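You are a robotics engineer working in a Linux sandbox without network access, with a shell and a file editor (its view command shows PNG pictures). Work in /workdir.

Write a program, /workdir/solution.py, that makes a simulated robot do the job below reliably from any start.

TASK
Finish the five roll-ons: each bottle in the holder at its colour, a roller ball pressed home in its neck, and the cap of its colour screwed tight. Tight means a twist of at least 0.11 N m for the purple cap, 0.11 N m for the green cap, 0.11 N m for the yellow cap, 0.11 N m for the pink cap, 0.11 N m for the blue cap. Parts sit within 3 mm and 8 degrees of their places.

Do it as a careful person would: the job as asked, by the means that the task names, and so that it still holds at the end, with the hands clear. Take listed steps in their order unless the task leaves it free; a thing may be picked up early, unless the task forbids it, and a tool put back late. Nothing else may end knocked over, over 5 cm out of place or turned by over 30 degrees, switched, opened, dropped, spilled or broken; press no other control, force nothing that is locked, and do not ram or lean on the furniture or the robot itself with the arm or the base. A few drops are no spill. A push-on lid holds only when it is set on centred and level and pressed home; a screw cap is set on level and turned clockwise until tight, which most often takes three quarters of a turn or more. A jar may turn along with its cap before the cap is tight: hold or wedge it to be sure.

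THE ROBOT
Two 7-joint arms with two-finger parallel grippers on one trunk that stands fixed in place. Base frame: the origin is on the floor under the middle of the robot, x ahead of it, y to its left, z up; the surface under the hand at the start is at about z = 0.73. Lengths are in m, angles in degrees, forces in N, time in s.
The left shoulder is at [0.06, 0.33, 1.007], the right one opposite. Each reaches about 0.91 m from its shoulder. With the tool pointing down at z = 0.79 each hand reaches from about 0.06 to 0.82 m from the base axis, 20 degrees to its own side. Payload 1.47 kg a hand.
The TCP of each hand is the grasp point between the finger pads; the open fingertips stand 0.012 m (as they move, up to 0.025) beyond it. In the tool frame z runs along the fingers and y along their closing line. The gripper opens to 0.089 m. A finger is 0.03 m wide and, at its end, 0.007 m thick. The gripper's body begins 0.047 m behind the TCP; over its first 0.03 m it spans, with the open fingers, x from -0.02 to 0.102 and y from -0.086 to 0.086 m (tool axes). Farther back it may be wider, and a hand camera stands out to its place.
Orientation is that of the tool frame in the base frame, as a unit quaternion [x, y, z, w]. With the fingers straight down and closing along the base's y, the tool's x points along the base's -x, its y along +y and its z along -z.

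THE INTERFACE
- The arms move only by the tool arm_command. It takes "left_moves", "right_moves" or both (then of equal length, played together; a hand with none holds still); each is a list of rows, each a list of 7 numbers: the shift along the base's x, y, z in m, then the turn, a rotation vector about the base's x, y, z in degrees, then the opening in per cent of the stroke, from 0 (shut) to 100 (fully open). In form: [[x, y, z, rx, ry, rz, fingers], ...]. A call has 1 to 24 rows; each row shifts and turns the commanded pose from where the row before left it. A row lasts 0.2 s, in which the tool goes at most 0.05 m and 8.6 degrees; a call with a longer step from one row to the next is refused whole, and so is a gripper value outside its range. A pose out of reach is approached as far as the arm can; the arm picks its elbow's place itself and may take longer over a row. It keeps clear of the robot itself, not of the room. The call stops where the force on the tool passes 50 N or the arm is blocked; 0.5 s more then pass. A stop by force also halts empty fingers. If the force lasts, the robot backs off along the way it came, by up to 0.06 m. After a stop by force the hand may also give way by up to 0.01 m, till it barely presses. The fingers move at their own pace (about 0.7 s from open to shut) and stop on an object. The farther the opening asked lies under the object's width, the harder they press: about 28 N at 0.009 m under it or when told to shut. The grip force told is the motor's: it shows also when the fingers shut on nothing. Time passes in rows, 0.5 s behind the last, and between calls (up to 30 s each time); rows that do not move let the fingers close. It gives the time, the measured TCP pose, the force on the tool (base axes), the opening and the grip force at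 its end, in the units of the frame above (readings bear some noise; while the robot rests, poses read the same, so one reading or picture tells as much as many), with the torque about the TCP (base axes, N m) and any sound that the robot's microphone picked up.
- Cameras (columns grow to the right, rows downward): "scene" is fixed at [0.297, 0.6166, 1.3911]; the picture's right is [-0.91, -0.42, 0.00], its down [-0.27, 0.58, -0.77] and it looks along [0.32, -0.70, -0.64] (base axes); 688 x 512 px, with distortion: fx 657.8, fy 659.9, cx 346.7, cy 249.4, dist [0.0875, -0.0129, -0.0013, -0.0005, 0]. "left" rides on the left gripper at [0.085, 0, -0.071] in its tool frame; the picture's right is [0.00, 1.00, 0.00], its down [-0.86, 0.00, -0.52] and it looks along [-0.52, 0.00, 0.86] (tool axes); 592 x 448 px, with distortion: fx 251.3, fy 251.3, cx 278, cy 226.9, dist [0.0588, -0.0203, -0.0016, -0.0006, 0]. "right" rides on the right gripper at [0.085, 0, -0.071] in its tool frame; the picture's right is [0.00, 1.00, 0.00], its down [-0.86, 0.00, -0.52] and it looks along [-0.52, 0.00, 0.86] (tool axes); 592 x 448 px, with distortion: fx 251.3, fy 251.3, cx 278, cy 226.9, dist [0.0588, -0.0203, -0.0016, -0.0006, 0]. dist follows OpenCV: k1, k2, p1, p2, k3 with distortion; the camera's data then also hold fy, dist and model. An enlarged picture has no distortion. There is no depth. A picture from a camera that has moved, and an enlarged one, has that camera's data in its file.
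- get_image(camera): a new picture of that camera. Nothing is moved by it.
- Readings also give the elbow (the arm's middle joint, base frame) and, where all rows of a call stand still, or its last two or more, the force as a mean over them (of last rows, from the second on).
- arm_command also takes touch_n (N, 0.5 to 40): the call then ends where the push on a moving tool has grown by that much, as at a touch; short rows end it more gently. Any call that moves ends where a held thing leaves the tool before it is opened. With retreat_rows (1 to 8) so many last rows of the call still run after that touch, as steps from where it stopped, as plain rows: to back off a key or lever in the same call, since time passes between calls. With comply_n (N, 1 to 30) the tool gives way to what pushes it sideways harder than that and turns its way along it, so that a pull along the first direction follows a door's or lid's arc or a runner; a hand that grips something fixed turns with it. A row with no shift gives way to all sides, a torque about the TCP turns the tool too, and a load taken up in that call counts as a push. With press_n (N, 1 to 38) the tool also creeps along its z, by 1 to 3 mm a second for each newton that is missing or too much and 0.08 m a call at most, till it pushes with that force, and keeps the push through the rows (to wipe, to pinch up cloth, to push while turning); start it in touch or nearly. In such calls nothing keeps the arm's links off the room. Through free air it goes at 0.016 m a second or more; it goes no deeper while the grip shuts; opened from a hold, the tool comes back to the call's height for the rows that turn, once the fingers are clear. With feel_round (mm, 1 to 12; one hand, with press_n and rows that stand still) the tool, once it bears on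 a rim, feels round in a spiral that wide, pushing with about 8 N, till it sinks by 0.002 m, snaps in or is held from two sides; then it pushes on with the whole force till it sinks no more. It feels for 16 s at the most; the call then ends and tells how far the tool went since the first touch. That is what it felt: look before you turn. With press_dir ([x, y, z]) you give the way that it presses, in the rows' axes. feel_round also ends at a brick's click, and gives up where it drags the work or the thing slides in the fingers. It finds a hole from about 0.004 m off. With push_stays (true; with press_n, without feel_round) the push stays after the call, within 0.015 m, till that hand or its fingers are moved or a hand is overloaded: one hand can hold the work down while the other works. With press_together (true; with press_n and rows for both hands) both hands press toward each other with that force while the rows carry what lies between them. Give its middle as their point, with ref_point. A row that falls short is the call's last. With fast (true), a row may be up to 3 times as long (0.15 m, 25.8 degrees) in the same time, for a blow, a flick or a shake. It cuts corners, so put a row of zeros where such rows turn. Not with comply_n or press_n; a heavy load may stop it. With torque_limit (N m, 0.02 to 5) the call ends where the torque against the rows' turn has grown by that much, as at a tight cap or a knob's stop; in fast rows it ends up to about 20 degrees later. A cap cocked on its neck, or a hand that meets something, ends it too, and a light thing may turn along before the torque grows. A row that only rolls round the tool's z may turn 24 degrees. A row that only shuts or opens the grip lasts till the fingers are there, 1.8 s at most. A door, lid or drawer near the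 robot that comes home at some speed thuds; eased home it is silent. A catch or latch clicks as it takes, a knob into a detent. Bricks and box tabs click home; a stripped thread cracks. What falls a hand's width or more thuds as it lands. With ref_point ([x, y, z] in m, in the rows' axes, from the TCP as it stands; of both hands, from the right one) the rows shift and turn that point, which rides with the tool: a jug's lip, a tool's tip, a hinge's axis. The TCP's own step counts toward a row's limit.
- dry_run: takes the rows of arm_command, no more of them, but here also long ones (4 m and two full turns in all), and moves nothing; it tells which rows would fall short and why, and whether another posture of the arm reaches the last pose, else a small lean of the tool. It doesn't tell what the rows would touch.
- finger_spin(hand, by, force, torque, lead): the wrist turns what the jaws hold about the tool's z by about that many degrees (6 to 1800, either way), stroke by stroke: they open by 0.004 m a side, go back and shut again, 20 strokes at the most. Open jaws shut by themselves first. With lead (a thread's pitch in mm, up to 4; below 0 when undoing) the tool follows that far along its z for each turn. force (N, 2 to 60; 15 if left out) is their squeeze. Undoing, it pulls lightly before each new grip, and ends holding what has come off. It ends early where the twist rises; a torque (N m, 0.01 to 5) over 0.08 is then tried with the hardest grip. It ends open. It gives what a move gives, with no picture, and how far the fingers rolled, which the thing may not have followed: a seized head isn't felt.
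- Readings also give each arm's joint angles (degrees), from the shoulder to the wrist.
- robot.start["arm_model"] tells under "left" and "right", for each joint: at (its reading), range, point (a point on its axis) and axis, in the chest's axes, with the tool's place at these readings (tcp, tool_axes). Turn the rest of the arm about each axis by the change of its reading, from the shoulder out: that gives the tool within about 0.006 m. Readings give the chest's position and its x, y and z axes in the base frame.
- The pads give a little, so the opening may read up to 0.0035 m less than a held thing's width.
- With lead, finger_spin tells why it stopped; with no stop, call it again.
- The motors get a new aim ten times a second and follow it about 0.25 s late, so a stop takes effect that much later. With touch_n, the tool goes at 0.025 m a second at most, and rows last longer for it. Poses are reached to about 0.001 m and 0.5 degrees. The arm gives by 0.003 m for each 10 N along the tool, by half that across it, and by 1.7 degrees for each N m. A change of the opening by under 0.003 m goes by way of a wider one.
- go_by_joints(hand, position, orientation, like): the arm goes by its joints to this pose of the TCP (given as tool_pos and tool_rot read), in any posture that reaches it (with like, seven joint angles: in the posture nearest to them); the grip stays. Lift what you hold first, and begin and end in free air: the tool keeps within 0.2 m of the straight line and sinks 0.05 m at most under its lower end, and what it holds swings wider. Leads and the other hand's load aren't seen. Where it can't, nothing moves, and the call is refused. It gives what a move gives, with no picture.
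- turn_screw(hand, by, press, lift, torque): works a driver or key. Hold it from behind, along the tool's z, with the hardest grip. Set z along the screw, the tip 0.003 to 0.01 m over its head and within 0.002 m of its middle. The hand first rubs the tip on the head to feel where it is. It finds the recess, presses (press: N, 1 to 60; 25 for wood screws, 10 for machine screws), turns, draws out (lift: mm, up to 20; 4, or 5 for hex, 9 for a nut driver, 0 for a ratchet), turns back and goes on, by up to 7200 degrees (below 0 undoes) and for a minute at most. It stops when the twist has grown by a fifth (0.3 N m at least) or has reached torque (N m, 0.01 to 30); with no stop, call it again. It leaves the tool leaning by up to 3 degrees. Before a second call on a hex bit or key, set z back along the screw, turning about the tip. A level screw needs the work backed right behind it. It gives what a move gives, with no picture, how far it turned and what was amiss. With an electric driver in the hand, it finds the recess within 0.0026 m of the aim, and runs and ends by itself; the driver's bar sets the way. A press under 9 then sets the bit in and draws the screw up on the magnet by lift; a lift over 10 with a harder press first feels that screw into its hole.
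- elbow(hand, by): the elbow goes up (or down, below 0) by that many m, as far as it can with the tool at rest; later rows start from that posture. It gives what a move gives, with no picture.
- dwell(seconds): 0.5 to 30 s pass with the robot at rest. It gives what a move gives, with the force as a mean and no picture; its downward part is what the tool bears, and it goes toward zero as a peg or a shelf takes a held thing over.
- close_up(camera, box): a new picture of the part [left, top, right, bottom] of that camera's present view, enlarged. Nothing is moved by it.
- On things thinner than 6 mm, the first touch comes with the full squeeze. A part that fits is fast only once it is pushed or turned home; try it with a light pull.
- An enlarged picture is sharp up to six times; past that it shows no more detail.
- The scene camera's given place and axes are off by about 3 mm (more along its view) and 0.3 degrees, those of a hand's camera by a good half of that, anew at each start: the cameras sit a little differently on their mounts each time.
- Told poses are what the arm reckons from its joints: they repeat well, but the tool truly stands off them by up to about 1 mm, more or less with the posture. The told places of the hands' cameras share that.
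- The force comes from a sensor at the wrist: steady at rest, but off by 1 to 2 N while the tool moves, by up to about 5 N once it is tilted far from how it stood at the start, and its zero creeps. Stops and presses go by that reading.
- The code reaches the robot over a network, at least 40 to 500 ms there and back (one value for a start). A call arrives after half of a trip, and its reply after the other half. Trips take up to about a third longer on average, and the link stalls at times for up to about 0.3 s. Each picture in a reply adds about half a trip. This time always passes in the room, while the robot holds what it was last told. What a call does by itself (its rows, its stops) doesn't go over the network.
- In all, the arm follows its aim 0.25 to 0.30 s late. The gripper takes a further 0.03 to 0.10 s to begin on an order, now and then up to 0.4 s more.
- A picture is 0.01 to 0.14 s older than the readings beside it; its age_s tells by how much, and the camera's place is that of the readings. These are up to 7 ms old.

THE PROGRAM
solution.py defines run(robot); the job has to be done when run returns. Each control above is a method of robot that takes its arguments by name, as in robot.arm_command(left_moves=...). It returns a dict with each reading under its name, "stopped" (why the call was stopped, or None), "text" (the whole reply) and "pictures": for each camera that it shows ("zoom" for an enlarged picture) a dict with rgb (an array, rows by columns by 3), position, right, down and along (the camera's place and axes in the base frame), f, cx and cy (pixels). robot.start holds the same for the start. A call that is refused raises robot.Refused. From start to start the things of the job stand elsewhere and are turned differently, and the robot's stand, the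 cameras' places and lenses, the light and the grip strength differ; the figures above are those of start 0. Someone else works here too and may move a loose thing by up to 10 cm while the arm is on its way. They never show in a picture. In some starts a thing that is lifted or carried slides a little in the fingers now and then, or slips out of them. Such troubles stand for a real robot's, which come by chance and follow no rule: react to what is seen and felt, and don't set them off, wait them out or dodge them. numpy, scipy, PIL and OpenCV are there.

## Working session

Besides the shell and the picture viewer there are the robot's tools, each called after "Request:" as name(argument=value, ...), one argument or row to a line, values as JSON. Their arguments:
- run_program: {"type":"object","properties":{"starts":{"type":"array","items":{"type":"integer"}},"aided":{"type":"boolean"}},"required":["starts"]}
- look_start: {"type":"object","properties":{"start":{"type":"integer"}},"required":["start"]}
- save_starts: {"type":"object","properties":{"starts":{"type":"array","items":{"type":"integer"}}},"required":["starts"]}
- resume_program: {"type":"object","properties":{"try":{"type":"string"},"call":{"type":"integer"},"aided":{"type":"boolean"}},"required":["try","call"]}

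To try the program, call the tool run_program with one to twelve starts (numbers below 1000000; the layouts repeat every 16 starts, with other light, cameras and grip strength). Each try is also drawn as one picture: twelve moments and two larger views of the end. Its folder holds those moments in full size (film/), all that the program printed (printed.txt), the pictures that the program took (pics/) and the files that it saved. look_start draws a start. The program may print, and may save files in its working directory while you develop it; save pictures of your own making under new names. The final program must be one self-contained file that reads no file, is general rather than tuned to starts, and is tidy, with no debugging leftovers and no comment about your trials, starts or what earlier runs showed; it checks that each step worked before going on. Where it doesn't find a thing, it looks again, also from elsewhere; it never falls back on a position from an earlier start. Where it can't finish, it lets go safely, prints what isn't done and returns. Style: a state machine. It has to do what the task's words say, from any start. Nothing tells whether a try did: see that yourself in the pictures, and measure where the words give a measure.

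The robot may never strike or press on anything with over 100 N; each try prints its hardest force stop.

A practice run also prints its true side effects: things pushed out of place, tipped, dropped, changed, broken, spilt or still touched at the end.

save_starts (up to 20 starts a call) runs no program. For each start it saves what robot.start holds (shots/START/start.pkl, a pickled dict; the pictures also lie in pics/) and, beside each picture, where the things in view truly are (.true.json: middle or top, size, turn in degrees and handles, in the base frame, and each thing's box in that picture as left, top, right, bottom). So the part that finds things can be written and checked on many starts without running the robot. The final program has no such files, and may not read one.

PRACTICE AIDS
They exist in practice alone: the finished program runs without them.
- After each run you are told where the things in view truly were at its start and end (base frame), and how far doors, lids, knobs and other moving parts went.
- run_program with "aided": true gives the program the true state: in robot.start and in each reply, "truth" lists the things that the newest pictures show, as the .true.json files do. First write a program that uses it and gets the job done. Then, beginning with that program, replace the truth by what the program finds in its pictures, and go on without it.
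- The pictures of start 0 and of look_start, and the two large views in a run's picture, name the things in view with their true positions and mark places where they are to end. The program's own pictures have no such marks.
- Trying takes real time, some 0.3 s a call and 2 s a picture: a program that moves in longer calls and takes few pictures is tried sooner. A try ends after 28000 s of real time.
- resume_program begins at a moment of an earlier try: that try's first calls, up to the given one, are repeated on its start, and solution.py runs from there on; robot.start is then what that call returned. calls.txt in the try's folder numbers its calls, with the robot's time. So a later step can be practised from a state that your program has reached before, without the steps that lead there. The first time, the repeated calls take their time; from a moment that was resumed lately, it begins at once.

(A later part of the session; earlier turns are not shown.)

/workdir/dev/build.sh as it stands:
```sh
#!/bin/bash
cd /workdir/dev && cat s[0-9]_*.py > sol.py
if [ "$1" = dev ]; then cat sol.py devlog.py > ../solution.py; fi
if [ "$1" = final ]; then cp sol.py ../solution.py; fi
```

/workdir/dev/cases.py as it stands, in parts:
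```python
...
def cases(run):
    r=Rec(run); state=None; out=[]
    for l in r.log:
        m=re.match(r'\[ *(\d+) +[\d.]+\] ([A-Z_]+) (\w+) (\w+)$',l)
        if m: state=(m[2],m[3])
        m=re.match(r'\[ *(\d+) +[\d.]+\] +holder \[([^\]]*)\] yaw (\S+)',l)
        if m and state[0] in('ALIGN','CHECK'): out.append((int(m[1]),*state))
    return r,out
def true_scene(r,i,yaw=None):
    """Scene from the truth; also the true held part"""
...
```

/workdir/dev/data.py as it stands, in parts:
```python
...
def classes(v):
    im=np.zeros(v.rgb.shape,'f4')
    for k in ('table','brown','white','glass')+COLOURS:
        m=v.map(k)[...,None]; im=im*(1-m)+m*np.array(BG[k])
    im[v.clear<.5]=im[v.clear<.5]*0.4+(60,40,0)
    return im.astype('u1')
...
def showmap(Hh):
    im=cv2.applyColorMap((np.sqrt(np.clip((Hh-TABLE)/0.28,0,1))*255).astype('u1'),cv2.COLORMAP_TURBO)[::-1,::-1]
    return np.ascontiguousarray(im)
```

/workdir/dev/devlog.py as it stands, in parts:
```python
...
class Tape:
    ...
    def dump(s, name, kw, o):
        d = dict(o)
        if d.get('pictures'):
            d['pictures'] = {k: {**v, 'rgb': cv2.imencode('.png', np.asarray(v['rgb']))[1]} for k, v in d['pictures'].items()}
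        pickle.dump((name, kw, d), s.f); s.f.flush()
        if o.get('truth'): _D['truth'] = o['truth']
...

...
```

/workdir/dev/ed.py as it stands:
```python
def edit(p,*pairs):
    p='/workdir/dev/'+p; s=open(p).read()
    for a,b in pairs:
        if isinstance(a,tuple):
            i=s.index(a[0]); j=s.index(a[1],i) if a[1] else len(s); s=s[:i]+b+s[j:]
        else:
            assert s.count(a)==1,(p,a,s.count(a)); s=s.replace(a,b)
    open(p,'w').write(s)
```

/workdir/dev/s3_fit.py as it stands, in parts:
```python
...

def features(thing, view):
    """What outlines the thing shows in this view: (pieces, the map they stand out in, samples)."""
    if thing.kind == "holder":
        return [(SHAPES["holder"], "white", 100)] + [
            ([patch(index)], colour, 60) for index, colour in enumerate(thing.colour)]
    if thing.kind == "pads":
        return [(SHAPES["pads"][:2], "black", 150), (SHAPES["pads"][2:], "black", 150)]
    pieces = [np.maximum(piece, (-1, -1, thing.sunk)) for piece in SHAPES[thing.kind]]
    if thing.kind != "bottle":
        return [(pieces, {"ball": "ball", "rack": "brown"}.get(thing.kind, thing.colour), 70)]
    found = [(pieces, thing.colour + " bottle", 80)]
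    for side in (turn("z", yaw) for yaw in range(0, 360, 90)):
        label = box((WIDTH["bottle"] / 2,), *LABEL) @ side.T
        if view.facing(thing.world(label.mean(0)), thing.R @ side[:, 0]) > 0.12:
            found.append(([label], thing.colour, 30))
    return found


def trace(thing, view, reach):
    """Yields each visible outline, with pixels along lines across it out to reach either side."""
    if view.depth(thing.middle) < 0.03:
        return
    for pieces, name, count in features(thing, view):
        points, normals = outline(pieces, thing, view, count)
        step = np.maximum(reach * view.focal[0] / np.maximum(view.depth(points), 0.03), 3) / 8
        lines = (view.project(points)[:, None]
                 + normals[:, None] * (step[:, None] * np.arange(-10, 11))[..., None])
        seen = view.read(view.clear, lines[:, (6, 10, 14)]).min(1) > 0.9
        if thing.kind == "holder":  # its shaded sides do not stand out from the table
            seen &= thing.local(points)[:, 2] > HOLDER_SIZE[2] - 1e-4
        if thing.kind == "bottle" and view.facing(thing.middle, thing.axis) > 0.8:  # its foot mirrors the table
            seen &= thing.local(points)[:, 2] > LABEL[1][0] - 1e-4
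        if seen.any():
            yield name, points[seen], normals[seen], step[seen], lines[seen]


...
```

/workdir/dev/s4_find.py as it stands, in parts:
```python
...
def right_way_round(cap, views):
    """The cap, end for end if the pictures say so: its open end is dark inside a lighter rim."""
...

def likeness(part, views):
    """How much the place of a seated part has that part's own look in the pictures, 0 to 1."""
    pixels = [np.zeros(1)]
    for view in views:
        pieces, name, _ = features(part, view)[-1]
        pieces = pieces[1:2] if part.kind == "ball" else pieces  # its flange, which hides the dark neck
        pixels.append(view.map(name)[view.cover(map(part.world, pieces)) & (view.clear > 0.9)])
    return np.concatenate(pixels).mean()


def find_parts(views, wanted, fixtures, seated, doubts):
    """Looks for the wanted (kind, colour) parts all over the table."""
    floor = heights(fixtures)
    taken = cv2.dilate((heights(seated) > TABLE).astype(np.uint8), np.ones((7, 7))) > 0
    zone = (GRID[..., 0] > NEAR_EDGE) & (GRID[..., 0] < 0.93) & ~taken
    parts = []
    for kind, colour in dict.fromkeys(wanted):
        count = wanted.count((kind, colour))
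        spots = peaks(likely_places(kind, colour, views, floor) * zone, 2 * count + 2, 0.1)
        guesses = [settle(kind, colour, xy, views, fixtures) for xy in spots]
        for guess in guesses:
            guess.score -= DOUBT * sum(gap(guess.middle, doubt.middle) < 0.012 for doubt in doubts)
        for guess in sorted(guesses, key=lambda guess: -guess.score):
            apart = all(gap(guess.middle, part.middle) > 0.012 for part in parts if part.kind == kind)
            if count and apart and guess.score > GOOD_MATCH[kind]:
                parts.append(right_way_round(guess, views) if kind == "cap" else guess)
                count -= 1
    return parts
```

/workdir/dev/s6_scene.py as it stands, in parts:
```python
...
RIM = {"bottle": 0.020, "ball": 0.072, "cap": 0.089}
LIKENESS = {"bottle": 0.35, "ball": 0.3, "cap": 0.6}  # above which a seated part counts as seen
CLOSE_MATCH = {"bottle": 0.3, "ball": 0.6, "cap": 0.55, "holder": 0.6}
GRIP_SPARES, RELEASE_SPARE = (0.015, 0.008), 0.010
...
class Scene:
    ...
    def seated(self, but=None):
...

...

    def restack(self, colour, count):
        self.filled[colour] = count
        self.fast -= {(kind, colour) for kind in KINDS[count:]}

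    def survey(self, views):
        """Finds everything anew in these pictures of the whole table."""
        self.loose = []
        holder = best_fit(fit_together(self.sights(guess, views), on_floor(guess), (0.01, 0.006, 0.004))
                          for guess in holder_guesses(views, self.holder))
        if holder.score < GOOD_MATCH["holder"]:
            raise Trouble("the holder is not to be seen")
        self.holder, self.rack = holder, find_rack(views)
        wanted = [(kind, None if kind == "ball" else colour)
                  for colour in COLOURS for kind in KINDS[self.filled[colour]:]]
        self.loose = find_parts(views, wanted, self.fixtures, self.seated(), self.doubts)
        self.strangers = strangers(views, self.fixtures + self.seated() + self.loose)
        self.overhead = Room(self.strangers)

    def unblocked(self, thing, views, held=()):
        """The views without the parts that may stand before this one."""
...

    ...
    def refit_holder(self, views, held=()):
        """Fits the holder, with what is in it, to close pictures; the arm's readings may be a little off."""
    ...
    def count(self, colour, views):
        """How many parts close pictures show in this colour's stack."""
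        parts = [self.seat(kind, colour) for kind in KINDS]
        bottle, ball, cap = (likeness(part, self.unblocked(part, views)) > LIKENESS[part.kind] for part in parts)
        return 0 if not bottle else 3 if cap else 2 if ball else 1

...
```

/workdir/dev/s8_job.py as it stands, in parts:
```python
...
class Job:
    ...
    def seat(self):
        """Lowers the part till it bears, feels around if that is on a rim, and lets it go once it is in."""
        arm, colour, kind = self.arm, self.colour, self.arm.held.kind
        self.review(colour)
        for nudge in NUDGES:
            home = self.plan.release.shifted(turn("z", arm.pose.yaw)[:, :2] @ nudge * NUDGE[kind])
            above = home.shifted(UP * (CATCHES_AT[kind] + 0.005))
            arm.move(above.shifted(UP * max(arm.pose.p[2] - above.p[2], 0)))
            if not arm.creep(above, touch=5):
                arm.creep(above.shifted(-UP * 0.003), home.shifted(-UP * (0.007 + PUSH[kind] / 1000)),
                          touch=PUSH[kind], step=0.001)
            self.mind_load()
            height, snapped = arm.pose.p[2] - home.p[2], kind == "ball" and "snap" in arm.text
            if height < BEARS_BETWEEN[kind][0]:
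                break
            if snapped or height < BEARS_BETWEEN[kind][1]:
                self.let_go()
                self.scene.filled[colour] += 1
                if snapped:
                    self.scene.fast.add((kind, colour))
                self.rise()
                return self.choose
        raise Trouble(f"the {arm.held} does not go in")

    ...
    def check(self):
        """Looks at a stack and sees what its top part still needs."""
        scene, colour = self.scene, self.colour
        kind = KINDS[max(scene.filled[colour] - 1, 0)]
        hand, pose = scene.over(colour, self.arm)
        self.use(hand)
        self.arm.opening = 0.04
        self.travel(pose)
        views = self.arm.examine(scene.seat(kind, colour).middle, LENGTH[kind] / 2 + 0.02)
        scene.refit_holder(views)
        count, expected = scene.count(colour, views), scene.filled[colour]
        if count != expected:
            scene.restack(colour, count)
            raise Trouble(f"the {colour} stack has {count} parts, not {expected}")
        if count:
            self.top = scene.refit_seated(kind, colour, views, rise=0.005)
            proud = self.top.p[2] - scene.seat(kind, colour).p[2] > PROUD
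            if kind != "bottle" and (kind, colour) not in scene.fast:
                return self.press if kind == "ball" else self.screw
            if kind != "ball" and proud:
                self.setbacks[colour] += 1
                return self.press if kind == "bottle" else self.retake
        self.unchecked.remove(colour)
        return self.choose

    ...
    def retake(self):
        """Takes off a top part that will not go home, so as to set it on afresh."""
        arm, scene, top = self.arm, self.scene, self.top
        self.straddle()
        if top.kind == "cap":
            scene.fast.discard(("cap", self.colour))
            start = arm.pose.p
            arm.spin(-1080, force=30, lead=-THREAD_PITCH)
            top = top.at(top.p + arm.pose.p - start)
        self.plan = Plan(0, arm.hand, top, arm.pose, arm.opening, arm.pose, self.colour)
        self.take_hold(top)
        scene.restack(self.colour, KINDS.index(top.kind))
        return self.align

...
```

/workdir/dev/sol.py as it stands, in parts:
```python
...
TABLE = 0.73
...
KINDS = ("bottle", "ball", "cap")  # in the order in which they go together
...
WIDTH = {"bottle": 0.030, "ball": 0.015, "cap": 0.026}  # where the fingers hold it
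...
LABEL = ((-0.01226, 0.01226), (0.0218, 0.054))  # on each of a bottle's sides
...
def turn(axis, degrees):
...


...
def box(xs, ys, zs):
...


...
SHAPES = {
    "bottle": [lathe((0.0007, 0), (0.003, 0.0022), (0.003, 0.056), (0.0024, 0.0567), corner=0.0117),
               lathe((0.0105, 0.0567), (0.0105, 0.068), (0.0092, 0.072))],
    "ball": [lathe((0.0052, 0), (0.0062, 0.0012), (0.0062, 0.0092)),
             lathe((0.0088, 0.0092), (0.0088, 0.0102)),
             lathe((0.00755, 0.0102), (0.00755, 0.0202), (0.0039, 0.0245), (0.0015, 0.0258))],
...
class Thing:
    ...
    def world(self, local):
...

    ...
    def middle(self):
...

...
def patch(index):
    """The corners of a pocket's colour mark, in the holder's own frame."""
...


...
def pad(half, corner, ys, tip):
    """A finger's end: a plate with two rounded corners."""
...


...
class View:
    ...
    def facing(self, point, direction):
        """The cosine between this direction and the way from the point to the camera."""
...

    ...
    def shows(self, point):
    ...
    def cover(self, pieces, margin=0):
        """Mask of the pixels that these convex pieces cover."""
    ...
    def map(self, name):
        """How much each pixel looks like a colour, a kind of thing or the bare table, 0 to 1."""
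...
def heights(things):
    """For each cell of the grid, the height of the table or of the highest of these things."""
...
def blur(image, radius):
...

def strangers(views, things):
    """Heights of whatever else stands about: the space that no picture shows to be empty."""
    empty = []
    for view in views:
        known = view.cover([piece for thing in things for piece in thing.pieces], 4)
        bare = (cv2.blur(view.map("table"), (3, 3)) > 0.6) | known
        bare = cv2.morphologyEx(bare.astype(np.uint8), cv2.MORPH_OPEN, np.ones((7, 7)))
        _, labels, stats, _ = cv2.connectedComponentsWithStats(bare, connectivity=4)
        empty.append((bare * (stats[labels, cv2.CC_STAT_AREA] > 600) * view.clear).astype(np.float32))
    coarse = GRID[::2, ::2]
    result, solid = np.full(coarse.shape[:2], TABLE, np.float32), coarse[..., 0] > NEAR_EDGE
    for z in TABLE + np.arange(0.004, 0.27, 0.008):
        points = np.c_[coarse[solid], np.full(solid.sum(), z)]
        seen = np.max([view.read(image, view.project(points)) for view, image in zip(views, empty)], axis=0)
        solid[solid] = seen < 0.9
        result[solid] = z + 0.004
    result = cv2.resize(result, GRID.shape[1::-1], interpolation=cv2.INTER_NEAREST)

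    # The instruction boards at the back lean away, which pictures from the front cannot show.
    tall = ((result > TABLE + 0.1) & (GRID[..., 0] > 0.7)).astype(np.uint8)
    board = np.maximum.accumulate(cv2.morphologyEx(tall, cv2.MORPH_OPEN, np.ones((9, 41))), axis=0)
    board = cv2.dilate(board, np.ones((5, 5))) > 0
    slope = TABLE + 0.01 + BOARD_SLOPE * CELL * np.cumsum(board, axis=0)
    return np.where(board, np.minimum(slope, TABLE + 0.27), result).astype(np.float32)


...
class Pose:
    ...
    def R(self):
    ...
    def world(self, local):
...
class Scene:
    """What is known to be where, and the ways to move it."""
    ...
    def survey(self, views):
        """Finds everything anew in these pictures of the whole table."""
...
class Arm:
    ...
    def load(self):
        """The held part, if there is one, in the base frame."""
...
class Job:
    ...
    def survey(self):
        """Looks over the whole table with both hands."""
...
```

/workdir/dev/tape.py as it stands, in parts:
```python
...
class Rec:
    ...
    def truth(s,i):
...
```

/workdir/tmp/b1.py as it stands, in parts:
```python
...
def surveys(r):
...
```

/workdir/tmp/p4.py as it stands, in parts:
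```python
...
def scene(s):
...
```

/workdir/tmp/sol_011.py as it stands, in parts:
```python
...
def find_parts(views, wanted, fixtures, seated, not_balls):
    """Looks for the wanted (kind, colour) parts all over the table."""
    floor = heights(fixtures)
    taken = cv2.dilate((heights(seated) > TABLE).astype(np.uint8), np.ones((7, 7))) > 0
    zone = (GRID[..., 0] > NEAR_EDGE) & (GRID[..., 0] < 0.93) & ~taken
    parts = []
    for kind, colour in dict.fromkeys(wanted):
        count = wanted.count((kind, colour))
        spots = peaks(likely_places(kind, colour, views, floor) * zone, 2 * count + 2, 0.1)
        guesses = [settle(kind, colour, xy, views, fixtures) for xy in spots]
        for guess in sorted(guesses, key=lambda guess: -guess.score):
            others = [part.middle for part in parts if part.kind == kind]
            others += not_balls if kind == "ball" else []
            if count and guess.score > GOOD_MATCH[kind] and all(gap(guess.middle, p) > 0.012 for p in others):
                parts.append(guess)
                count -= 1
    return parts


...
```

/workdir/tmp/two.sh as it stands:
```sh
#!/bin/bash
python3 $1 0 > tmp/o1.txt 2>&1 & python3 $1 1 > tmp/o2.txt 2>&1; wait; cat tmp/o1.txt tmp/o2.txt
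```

View /workdir/start0/pics/000_scene.png

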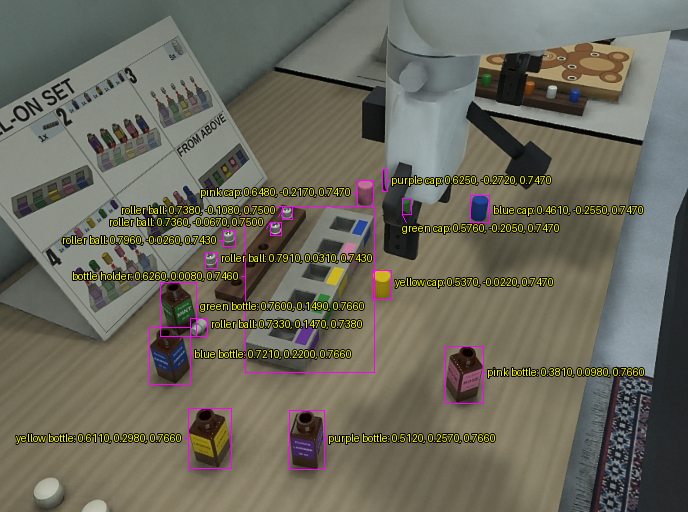

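```bash
cd /workdir/dev && cat > /tmp/e.py <<'EOF'
from ed import edit
edit('s3_fit.py',
 (('def features(thing, view):','def trace('), '''def labels(bottle, view):
    """The bottle's labels that face the camera, in its own frame."""
    sides = [(box((WIDTH["bottle"] / 2,), *LABEL) @ R.T, R[:, 0]) for R in (turn("z", 90 * n) for n in range(4))]
    return [label for label, normal in sides if view.facing(bottle.world(label.mean(0)), bottle.R @ normal) > 0.12]


def features(thing, view):
    """What outlines the thing shows in this view: (pieces, the map they stand out in, samples)."""
    if thing.kind == "holder":
        return [(SHAPES["holder"], "white", 100)] + [
            ([patch(index)], colour, 60) for index, colour in enumerate(thing.colour)]
    if thing.kind == "pads":
        return [(SHAPES["pads"][:2], "black", 150), (SHAPES["pads"][2:], "black", 150)]
    pieces = [np.maximum(piece, (-1, -1, thing.sunk)) for piece in SHAPES[thing.kind]]
    if thing.kind == "bottle":
        return [(pieces, thing.colour + " bottle", 80)] + [([label], thing.colour, 30) for label in labels(thing, view)]
    return [(pieces, {"ball": "ball", "rack": "brown"}.get(thing.kind, thing.colour), 70)]


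'''))
edit('s4_find.py',
 (('def likeness(part, views):','def find_parts('), '''def likeness(part, views):
    """How much the place of a seated part has that part's own look in the pictures, 0 to 1."""
    pixels = [np.zeros(1)]
    for view in views:
        pieces = labels(part, view) if part.kind == "bottle" else SHAPES[part.kind]
        pieces = pieces[1:2] if part.kind == "ball" else pieces  # its flange, which hides the dark neck
        pixels.append(view.map(part.colour or "ball")[view.cover(map(part.world, pieces)) & (view.clear > 0.9)])
    return np.concatenate(pixels).mean()


'''),
 ('''                parts.append(right_way_round(guess, views) if kind == "cap" else guess)
                count -= 1
    return parts''','''                parts.append(guess)
                count -= 1
    return parts'''))
edit('s6_scene.py',
 ('LIKENESS = {"bottle": 0.35,','LIKENESS = {"bottle": 0.15,'),
 ('"holder": 0.6}','"holder": 0.5}'),
 ('''    def restack(self, colour, count):
        self.filled[colour] = count
        self.fast -= {(kind, colour) for kind in KINDS[count:]}

''',''),
 ('''        self.loose = find_parts(views, wanted, self.fixtures, self.seated(), self.doubts)
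''','''        self.loose = find_parts(views, wanted, self.fixtures, self.seated(), self.doubts)
        self.loose = [right_way_round(part, self.unblocked(part, views)) if part.kind == "cap" else part
                      for part in self.loose]
'''),
 ('return 0 if not bottle else 3 if cap else 2 if ball else 1','return 3 if cap else 0 if not bottle else 2 if ball else 1'))
edit('s8_job.py',
 ('''                if snapped:
                    self.scene.fast.add((kind, colour))
''','''                (self.scene.fast.add if snapped else self.scene.fast.discard)((kind, colour))
'''),
 ('''        scene.refit_holder(views)
        count,''','''        scene.refit_holder(views, [scene.seat(kind, colour) for kind in KINDS])
        count,'''),
 ('            scene.restack(colour, count)\n','            scene.filled[colour] = count\n'),
 ('        scene.restack(self.colour, KINDS.index(top.kind))\n','        scene.filled[self.colour] -= 1\n'))
EOF
PYTHONPATH=. python3 /tmp/e.py && ./build.sh && cd .. && cat > tmp/a9.py <<'EOF'
import sys,time; sys.path.insert(0,'/workdir/dev')
from cases import *
out={}
RUNS=[x for x in sorted(glob.glob('/workdir/runs/01[67]_*'))][int(sys.argv[1])::2]
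for run in RUNS:
    run=run.split('/')[-1]
    r,C=cases(run); y0=float(re.search(r'holder .*? yaw (\S+)',' '.join(r.log[:30]))[1])
    for i,st,col in C:
        if st!='CHECK' and i%5: continue
        sc,held=true_scene(r,i,y0); V=[r.view(i-1),r.view(i)]
        try: sc.refit_holder(V,held+([sc.seat(k,col) for k in KINDS] if st=='CHECK' else []))
        except Trouble: print('holder lost',run,i); continue
        L=[round(float(likeness(sc.seat(k,col),sc.unblocked(sc.seat(k,col),V,held))),2) for k in KINDS]
        out.setdefault((st,sc.filled[col]),[]).append(L)
        if st=='CHECK' and sc.count(col,V)!=sc.filled[col]: print('miscount',run,i,sc.filled[col],L)
for k in sorted(out): print(k,len(out[k]),'min',np.min(out[k],0),'max',np.max(out[k],0))
EOF
time tmp/two.sh tmp/a9.py
```

```text
('ALIGN', 0) 10 min [0. 0. 0.] max [0.   0.99 0.  ]
('ALIGN', 1) 5 min [0. 0. 0.] max [0.8  0.01 0.04]
('ALIGN', 2) 8 min [0.58 0.7  0.  ] max [0.99 0.85 0.03]
('CHECK', 0) 9 min [0.   0.18 0.  ] max [0.   0.93 0.31]
('CHECK', 1) 40 min [0.29 0.   0.  ] max [0.99 0.09 0.02]
('CHECK', 2) 35 min [0.63 0.59 0.  ] max [0.99 0.91 0.02]
('CHECK', 3) 108 min [0.6  0.   0.78] max [0.99 0.35 0.99]
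('ALIGN', 0) 10 min [0. 0. 0.] max [0.   0.99 0.43]
('ALIGN', 1) 11 min [0. 0. 0.] max [0.96 0.03 0.08]
('ALIGN', 2) 6 min [0.53 0.64 0.  ] max [0.96 0.89 0.06]
('CHECK', 0) 7 min [0.   0.1  0.07] max [0.03 0.91 0.21]
('CHECK', 1) 39 min [0.57 0.   0.  ] max [0.98 0.1  0.03]
('CHECK', 2) 39 min [0.61 0.36 0.  ] max [0.98 0.89 0.2 ]
('CHECK', 3) 107 min [0.54 0.   0.76] max [0.99 0.69 0.99]
real	2m8.567s
user	4m11.038s
sys	0m1.602s
```

```bash
cd /workdir/dev && cat > /tmp/e.py <<'EOF'
from ed import edit
edit('s6_scene.py',
 ('return 3 if cap else 0 if not bottle else 2 if ball else 1','return 0 if not bottle else 3 if cap else 2 if ball else 1'))
edit('s8_job.py',
 ('''                (self.scene.fast.add if snapped else self.scene.fast.discard)((kind, colour))
''','''                self.scene.fast.discard((kind, colour))
                if snapped:
                    self.scene.fast.add((kind, colour))
'''))
EOF
PYTHONPATH=. python3 /tmp/e.py && ./build.sh && cd .. && cat > tmp/g6.py <<'EOF'
import sys,time; sys.path.insert(0,'/workdir/dev'); sys.path.insert(0,'/workdir/tmp')
from b1 import *
r=Rec('017_start19'); I=[I for I in surveys(r) if I[0]<634][-1]; V=[r.view(i) for i in I]
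W=[v for v in V if v.shows(np.array([.82,-.05,.78]))][:3]
def pale(v):
    logs = np.log((cv2.GaussianBlur(v.rgb, (0, 0), 0.8) + 3) / (v.table_rgb + 3))
    p=0.83*(logs[...,2]-logs[...,1])-0.55*(logs[...,0]-logs[...,1])
    return cv2.applyColorMap(np.clip(128+p*640,0,255).astype('u1'),cv2.COLORMAP_TURBO)
im=np.vstack([np.hstack([bgr(v) for v in W]),np.hstack([classes(v) for v in W]),np.hstack([pale(v) for v in W])])
cv2.imwrite('tmp/a.png',im)
EOF
python3 tmp/g6.py
```

```text
(no output)
```

View /workdir/tmp/a.png

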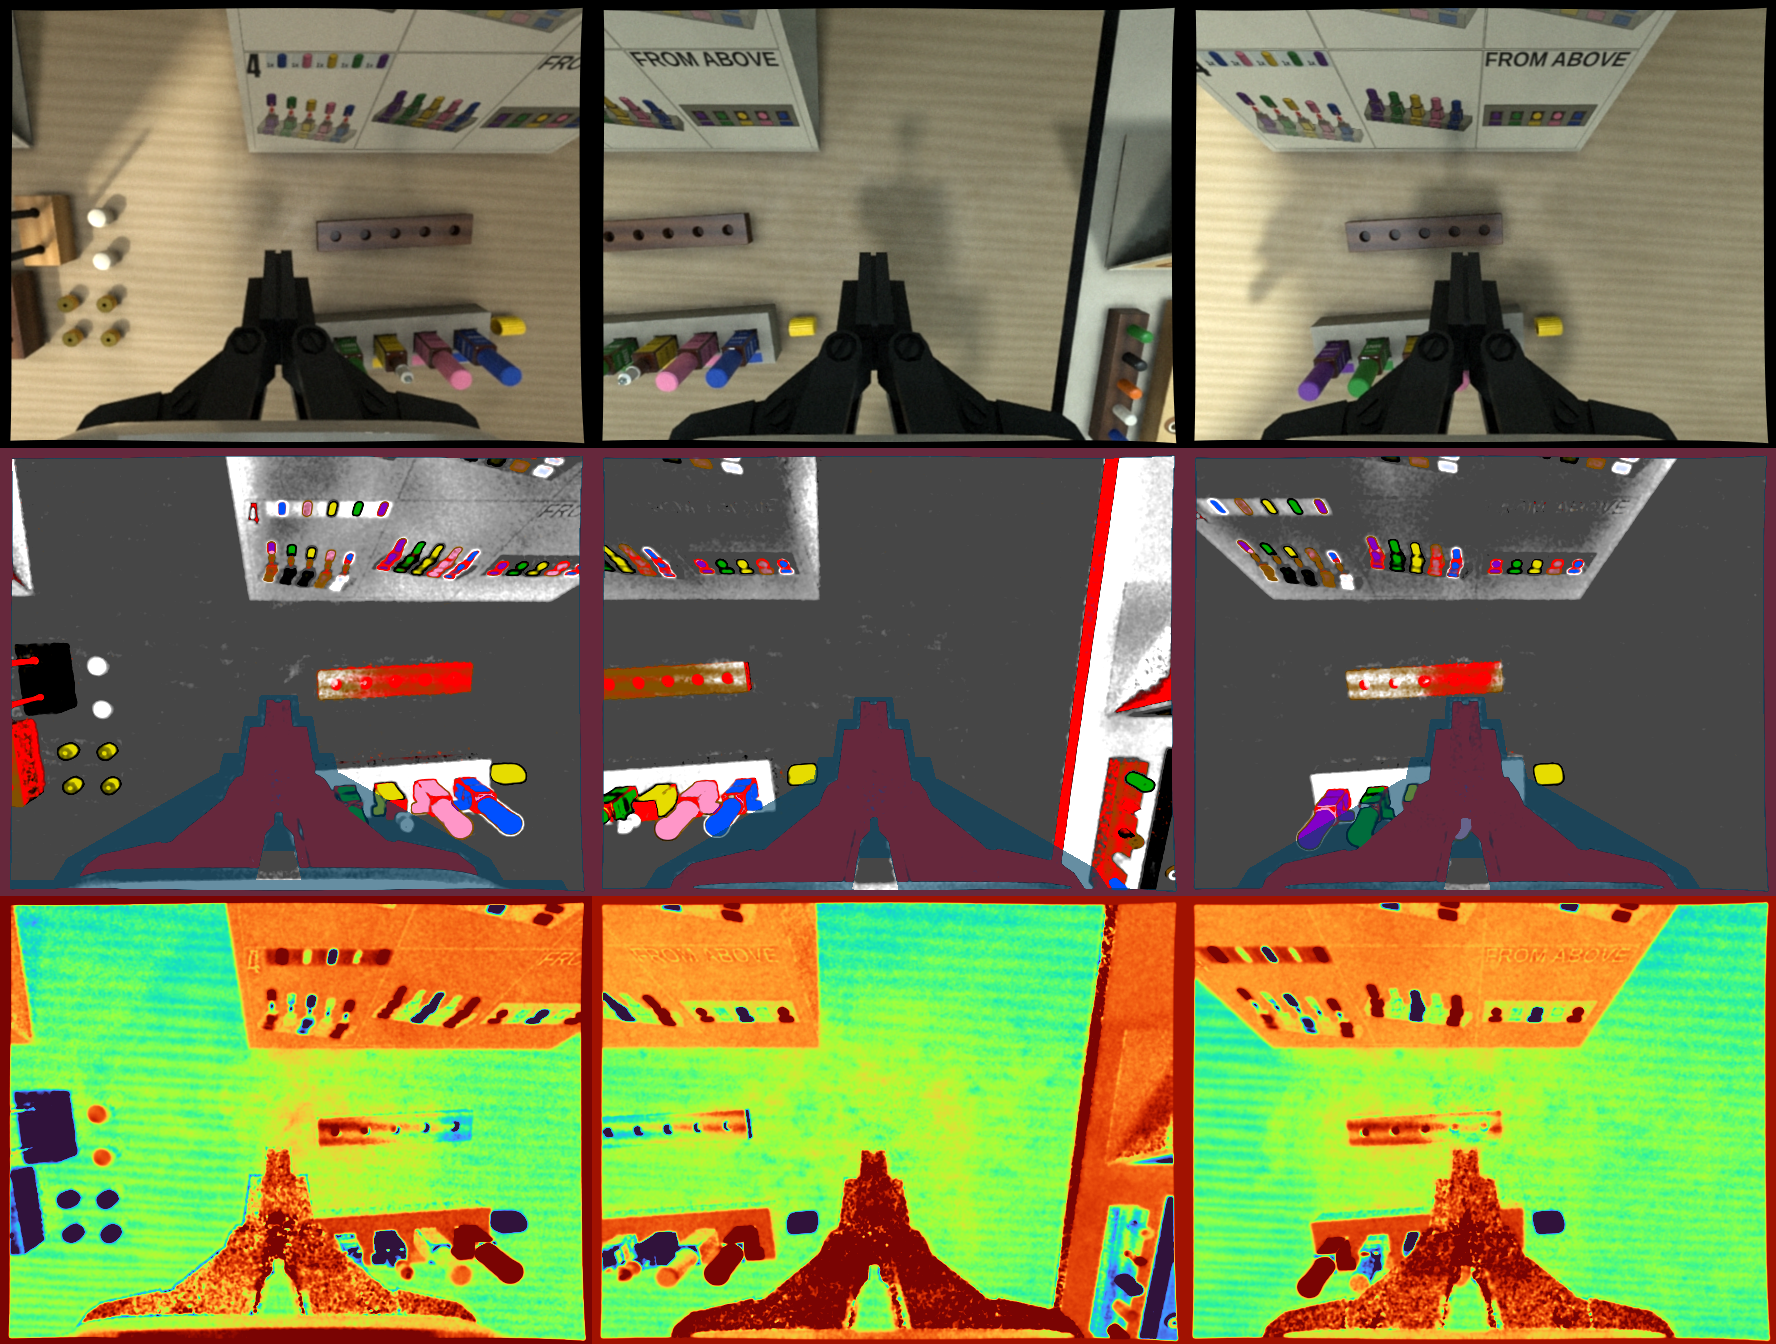

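```bash
cd /workdir && cat > tmp/g7.py <<'EOF'
import sys,time; sys.path.insert(0,'/workdir/dev'); sys.path.insert(0,'/workdir/tmp')
from b1 import *
RUNS=[x.split('/')[-1] for x in sorted(glob.glob('/workdir/runs/01[1467]_*'))]
def pale(v):
    logs = np.log((cv2.GaussianBlur(v.rgb, (0, 0), 0.8) + 3) / (v.table_rgb + 3))
    return (0.83*(logs[...,2]-logs[...,1])-0.55*(logs[...,0]-logs[...,1])).astype('f4')
if __name__=='__main__':
  for run in RUNS[int(sys.argv[1])::2]:
    r=Rec(run); I=surveys(r)[0]; V=[r.view(i) for i in I]
    pickle.dump((V,[t for i in I+[0] for t in r.truth(i)]),open(f'tmp/sv_{run[9:]}.pkl','wb'))
    if run==RUNS[0]: print({t['name'] for t in r.truth(0)})
    out=[]
    for v in V:
        if v.origin[0]>0.62 and abs(v.origin[1])<0.2:
            P=pale(v); b=P[20:70,200:360]; t=P[170:230,100:480]
            out.append(f"{np.median(b):.3f}/{np.percentile(t,50):.3f}")
    print(run,out,V[0].table_rgb.round(),V[-1].table_rgb.round(),flush=True)
EOF
time tmp/two.sh tmp/g7.py
```

```text
{'yellow bottle', 'blue cap', 'green bottle', 'pink bottle', 'green cap', 'pink cap', 'bottle holder', 'blue bottle', 'yellow cap', 'roller ball', 'purple cap', 'purple bottle'}
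011_start0 ['0.172/0.017', '0.150/-0.005'] [126. 114.  90.] [119. 108.  87.]
011_start2 ['0.003/0.008', '0.134/-0.001'] [112. 108.  89.] [137. 131. 107.]
011_start4 ['0.154/0.007', '0.132/-0.001'] [122. 114.  89.] [141. 125.  99.]
011_start6 ['0.141/0.013', '0.144/0.014'] [156. 139. 109.] [129. 117.  94.]
014_start10 ['0.145/0.016', '0.139/0.012'] [104.  93.  70.] [112. 101.  79.]
014_start12 ['0.164/0.007', '0.151/0.003'] [129. 117.  87.] [133. 125.  96.]
014_start14 ['0.147/0.012', '0.127/-0.011'] [158. 145. 117.] [162. 151. 127.]
014_start8 ['0.005/0.019', '0.129/0.007'] [141. 137. 116.] [117. 114.  96.]
016_start16 ['0.158/0.025', '0.143/0.012'] [148. 132. 101.] [136. 127. 101.]
016_start23 ['0.136/-0.002', '0.134/-0.003'] [129. 117. 100.] [128. 125. 111.]
016_start26 ['0.144/0.002', '0.142/-0.005'] [138. 130. 111.] [133. 124. 105.]
016_start30 ['0.147/-0.000', '0.148/0.001'] [127. 115.  93.] [107.  98.  80.]
017_start18 ['-0.006/-0.002', '0.147/-0.004'] [130. 118.  96.] [134. 117.  93.]
017_start20 ['0.105/-0.006', '0.066/-0.036'] [123. 104.  80.] [110.  99.  78.]
017_start22 ['0.137/0.007', '0.134/0.004'] [114. 112.  91.] [131. 125. 104.]
011_start1 ['0.177/0.036', '0.185/0.002'] [96. 83. 63.] [88. 76. 55.]
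011_start3 ['0.163/0.004', '0.158/-0.001'] [154. 137. 106.] [144. 126.  97.]
011_start5 ['0.161/-0.003', '0.155/-0.004'] [123. 107.  86.] [144. 128. 106.]
011_start7 ['0.131/0.001', '0.113/-0.018'] [116. 102.  83.] [107. 101.  83.]
014_start11 ['0.148/0.004', '-0.013/0.002'] [160. 147. 118.] [158. 148. 117.]
014_start13 ['0.153/0.004', '0.135/-0.005'] [141. 126. 102.] [143. 133. 108.]
014_start15 ['0.144/0.008', '0.124/-0.001'] [127. 112.  85.] [123. 110.  89.]
014_start9 ['0.150/0.010', '0.133/0.002'] [125. 112.  87.] [115. 107.  86.]
016_start17 ['0.173/0.000', '0.160/-0.001'] [110.  99.  78.] [110. 101.  81.]
016_start24 ['-0.000/0.005', '0.149/0.008'] [130. 113.  87.] [121. 108.  84.]
016_start27 ['0.185/0.005', '-0.014/0.003'] [126. 112.  86.] [144. 129. 100.]
016_start31 ['0.161/0.004', '0.152/-0.004'] [135. 120.  96.] [140. 113.  85.]
017_start19 ['0.107/-0.002', '0.093/-0.002'] [128. 116.  90.] [107. 103.  84.]
017_start21 ['0.124/-0.017', '0.111/-0.029'] [97. 95. 81.] [96. 91. 76.]
017_start25 ['0.171/0.011', '0.035/-0.039'] [108.  97.  76.] [114. 100.  78.]
real	0m6.679s
user	0m10.689s
sys	0m2.202s
```

```bash
cd /workdir/dev && cat > /tmp/e.py <<'EOF'
from ed import edit
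edit('s4_find.py',
 ('''def strangers(views, things):''','''def plain_table(view):
    """Mask of the bare table, without large pale things, which may pass for a tint of the light."""
    pale = np.log(cv2.GaussianBlur(view.rgb, (0, 0), 1.5) + 3) @ (-0.55, -0.28, 0.83)
    table = cv2.blur(view.map("table"), (3, 3)) > 0.6
    return table & (pale < np.median(pale[table]) + 0.06) if table.any() else table


def strangers(views, things):'''),
 ('''        bare = (cv2.blur(view.map("table"), (3, 3)) > 0.6) | known
        bare = cv2.morphologyEx(bare.astype(np.uint8), cv2.MORPH_OPEN, np.ones((7, 7)))
''','''        bare = cv2.morphologyEx((plain_table(view) | known).astype(np.uint8), cv2.MORPH_OPEN, np.ones((7, 7)))
'''))
EOF
PYTHONPATH=. python3 /tmp/e.py && ./build.sh && cd .. && cat > tmp/g8.py <<'EOF'
import sys,time; sys.path.insert(0,'/workdir/dev'); sys.path.insert(0,'/workdir/tmp')
from b1 import *
import sol
S=sorted(int(x[7:-4]) for x in glob.glob('tmp/sv_*.pkl') for x in [x.replace('start','')])
for s in S[int(sys.argv[1])::2]:
    V,T=pickle.load(open(glob.glob(f'tmp/sv_*{s}.pkl')[0] if False else f'tmp/sv_{s}.pkl','rb'))
    sc=Scene(); sc.survey(V)
    new=sc.strangers
    keep=sol.plain_table; sol.plain_table=lambda v: cv2.blur(v.map("table"), (3, 3)) > 0.6
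    old=strangers(V,sc.fixtures+sc.loose); sol.plain_table=keep
    pickle.dump((old,new,sc.holder,sc.rack,sc.loose),open(f'tmp/st_{s}.pkl','wb'))
    print(s,len(sc.loose),flush=True)
EOF
ls tmp/sv_* | head -3; time tmp/two.sh tmp/g8.py | tr '\n' ';'
```

```text
tmp/sv_0.pkl
tmp/sv_1.pkl
tmp/sv_10.pkl
0 15;2 15;4 15;6 15;8 15;10 15;12 15;14 15;16 15;18 15;20 15;22 15;24 15;26 15;30 15;1 15;3 15;5 15;7 15;9 15;11 15;13 15;15 15;17 15;19 15;21 15;23 15;25 15;27 15;31 15;
real	2m34.279s
user	5m4.139s
sys	0m1.679s
```

```bash
cd /workdir && cat > tmp/g9.py <<'EOF'
import sys,time; sys.path.insert(0,'/workdir/dev'); sys.path.insert(0,'/workdir/tmp')
from b1 import *
S=sorted(int(x[7:-4]) for x in glob.glob('tmp/st_*.pkl')); ims=[]
for s in S:
    old,new,h,r,l=pickle.load(open(f'tmp/st_{s}.pkl','rb'))
    k=heights([t for t in [h,r]+l if t])
    a=showmap(new); a[(k>TABLE)[::-1,::-1]]=(255,255,255); a[(new-old>0.01)[::-1,::-1]]//=2
    a=cv2.resize(a,None,fx=.58,fy=.58,interpolation=cv2.INTER_AREA); cv2.putText(a,str(s),(5,220),0,.7,(255,255,255),2); ims.append(np.pad(a,((1,1),(1,1),(0,0))))
cv2.imwrite('tmp/a.png',np.vstack([np.hstack(ims[i:i+5]) for i in range(0,30,5)]))
EOF
python3 tmp/g9.py
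```

```text
(no output)
```

View /workdir/tmp/a.png

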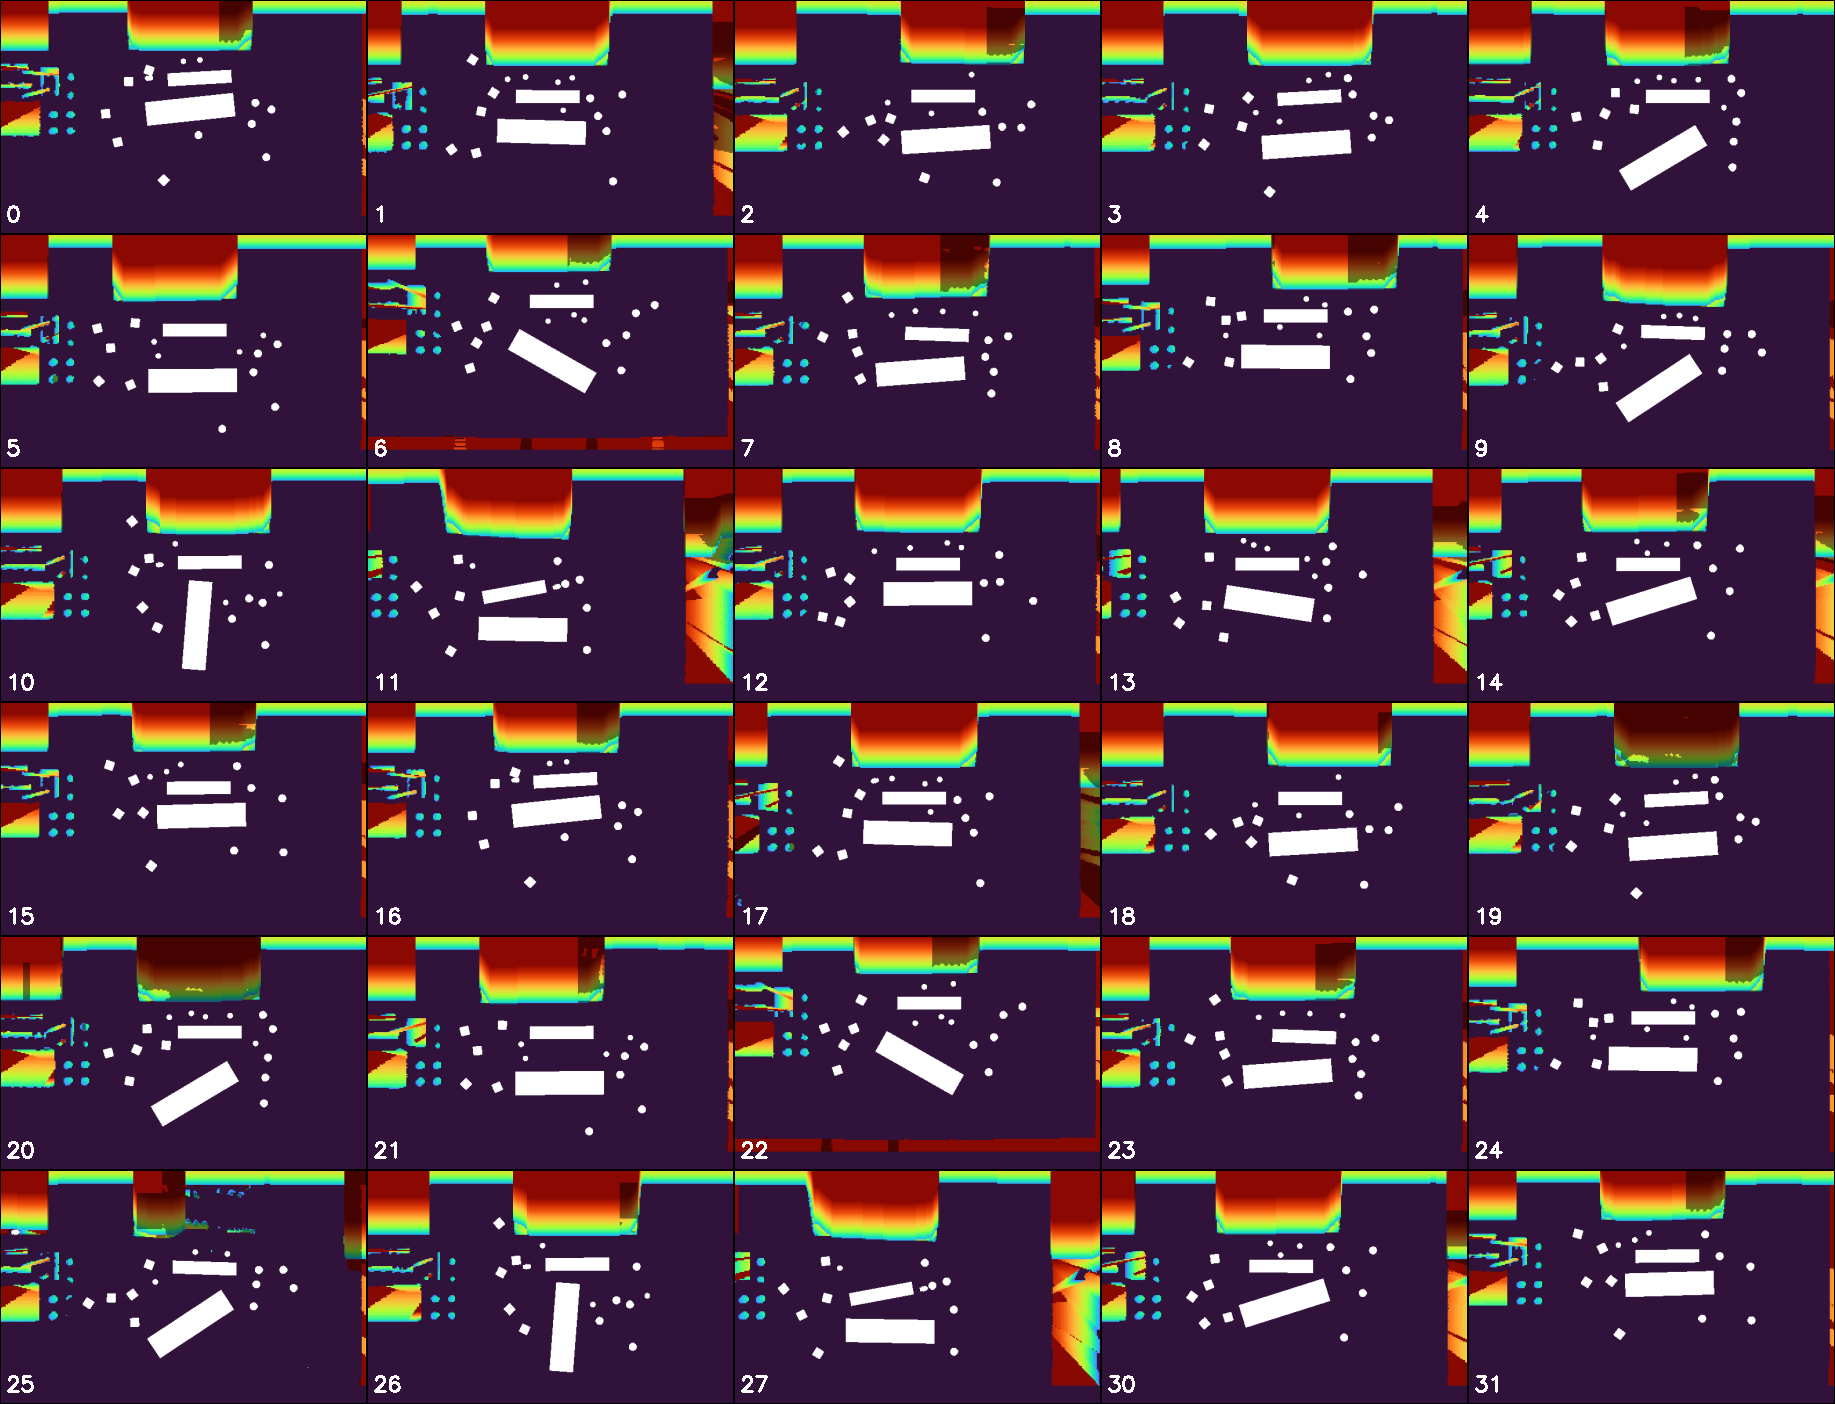

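```bash
cd /workdir && cat > tmp/g6.py <<'EOF'
import sys,time; sys.path.insert(0,'/workdir/dev'); sys.path.insert(0,'/workdir/tmp')
from b1 import *
V,T=pickle.load(open(f'tmp/sv_{sys.argv[1]}.pkl','rb'))
W=[v for v in V if v.origin[0]>0.62]
def pale(v):
    logs = np.log((cv2.GaussianBlur(v.rgb, (0, 0), 1.5) + 3) / (v.table_rgb + 3))
    p=0.83*(logs[...,2]-logs[...,1])-0.55*(logs[...,0]-logs[...,1])
    return cv2.applyColorMap(np.clip(128+p*640,0,255).astype('u1'),cv2.COLORMAP_TURBO)
im=np.vstack([np.hstack([bgr(v) for v in W]),np.hstack([np.dstack([plain_table(v)*255]*3).astype('u1') for v in W]),np.hstack([pale(v) for v in W])])
cv2.imwrite('tmp/a.png',cv2.resize(im,None,fx=.8,fy=.8,interpolation=cv2.INTER_AREA))
old,new,h,r,l=pickle.load(open(f'tmp/st_{sys.argv[1]}.pkl','rb'))
print([(str(p),p.middle.round(3),round(float(p.score),2)) for p in l if p.kind=='ball']); print({tuple(np.round(t['centre'],3)) for t in T if t['name']=='roller ball'})
EOF
python3 tmp/g6.py 25
```

```text
[('roller ball', array([ 0.713, -0.122,  0.743]), 0.82), ('roller ball', array([ 0.666, -0.002,  0.75 ]), 0.81), ('roller ball', array([ 0.719, -0.011,  0.743]), 0.78), ('roller ball', array([0.616, 0.127, 0.743]), 0.74), ('roller ball', array([0.788, 0.608, 0.738]), 0.69)]
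{(np.float64(0.719), np.float64(-0.012), np.float64(0.743)), (np.float64(0.722), np.float64(-0.067), np.float64(0.743)), (np.float64(0.665), np.float64(-0.003), np.float64(0.75)), (np.float64(0.616), np.float64(0.126), np.float64(0.743)), (np.float64(0.713), np.float64(-0.123), np.float64(0.743))}
```

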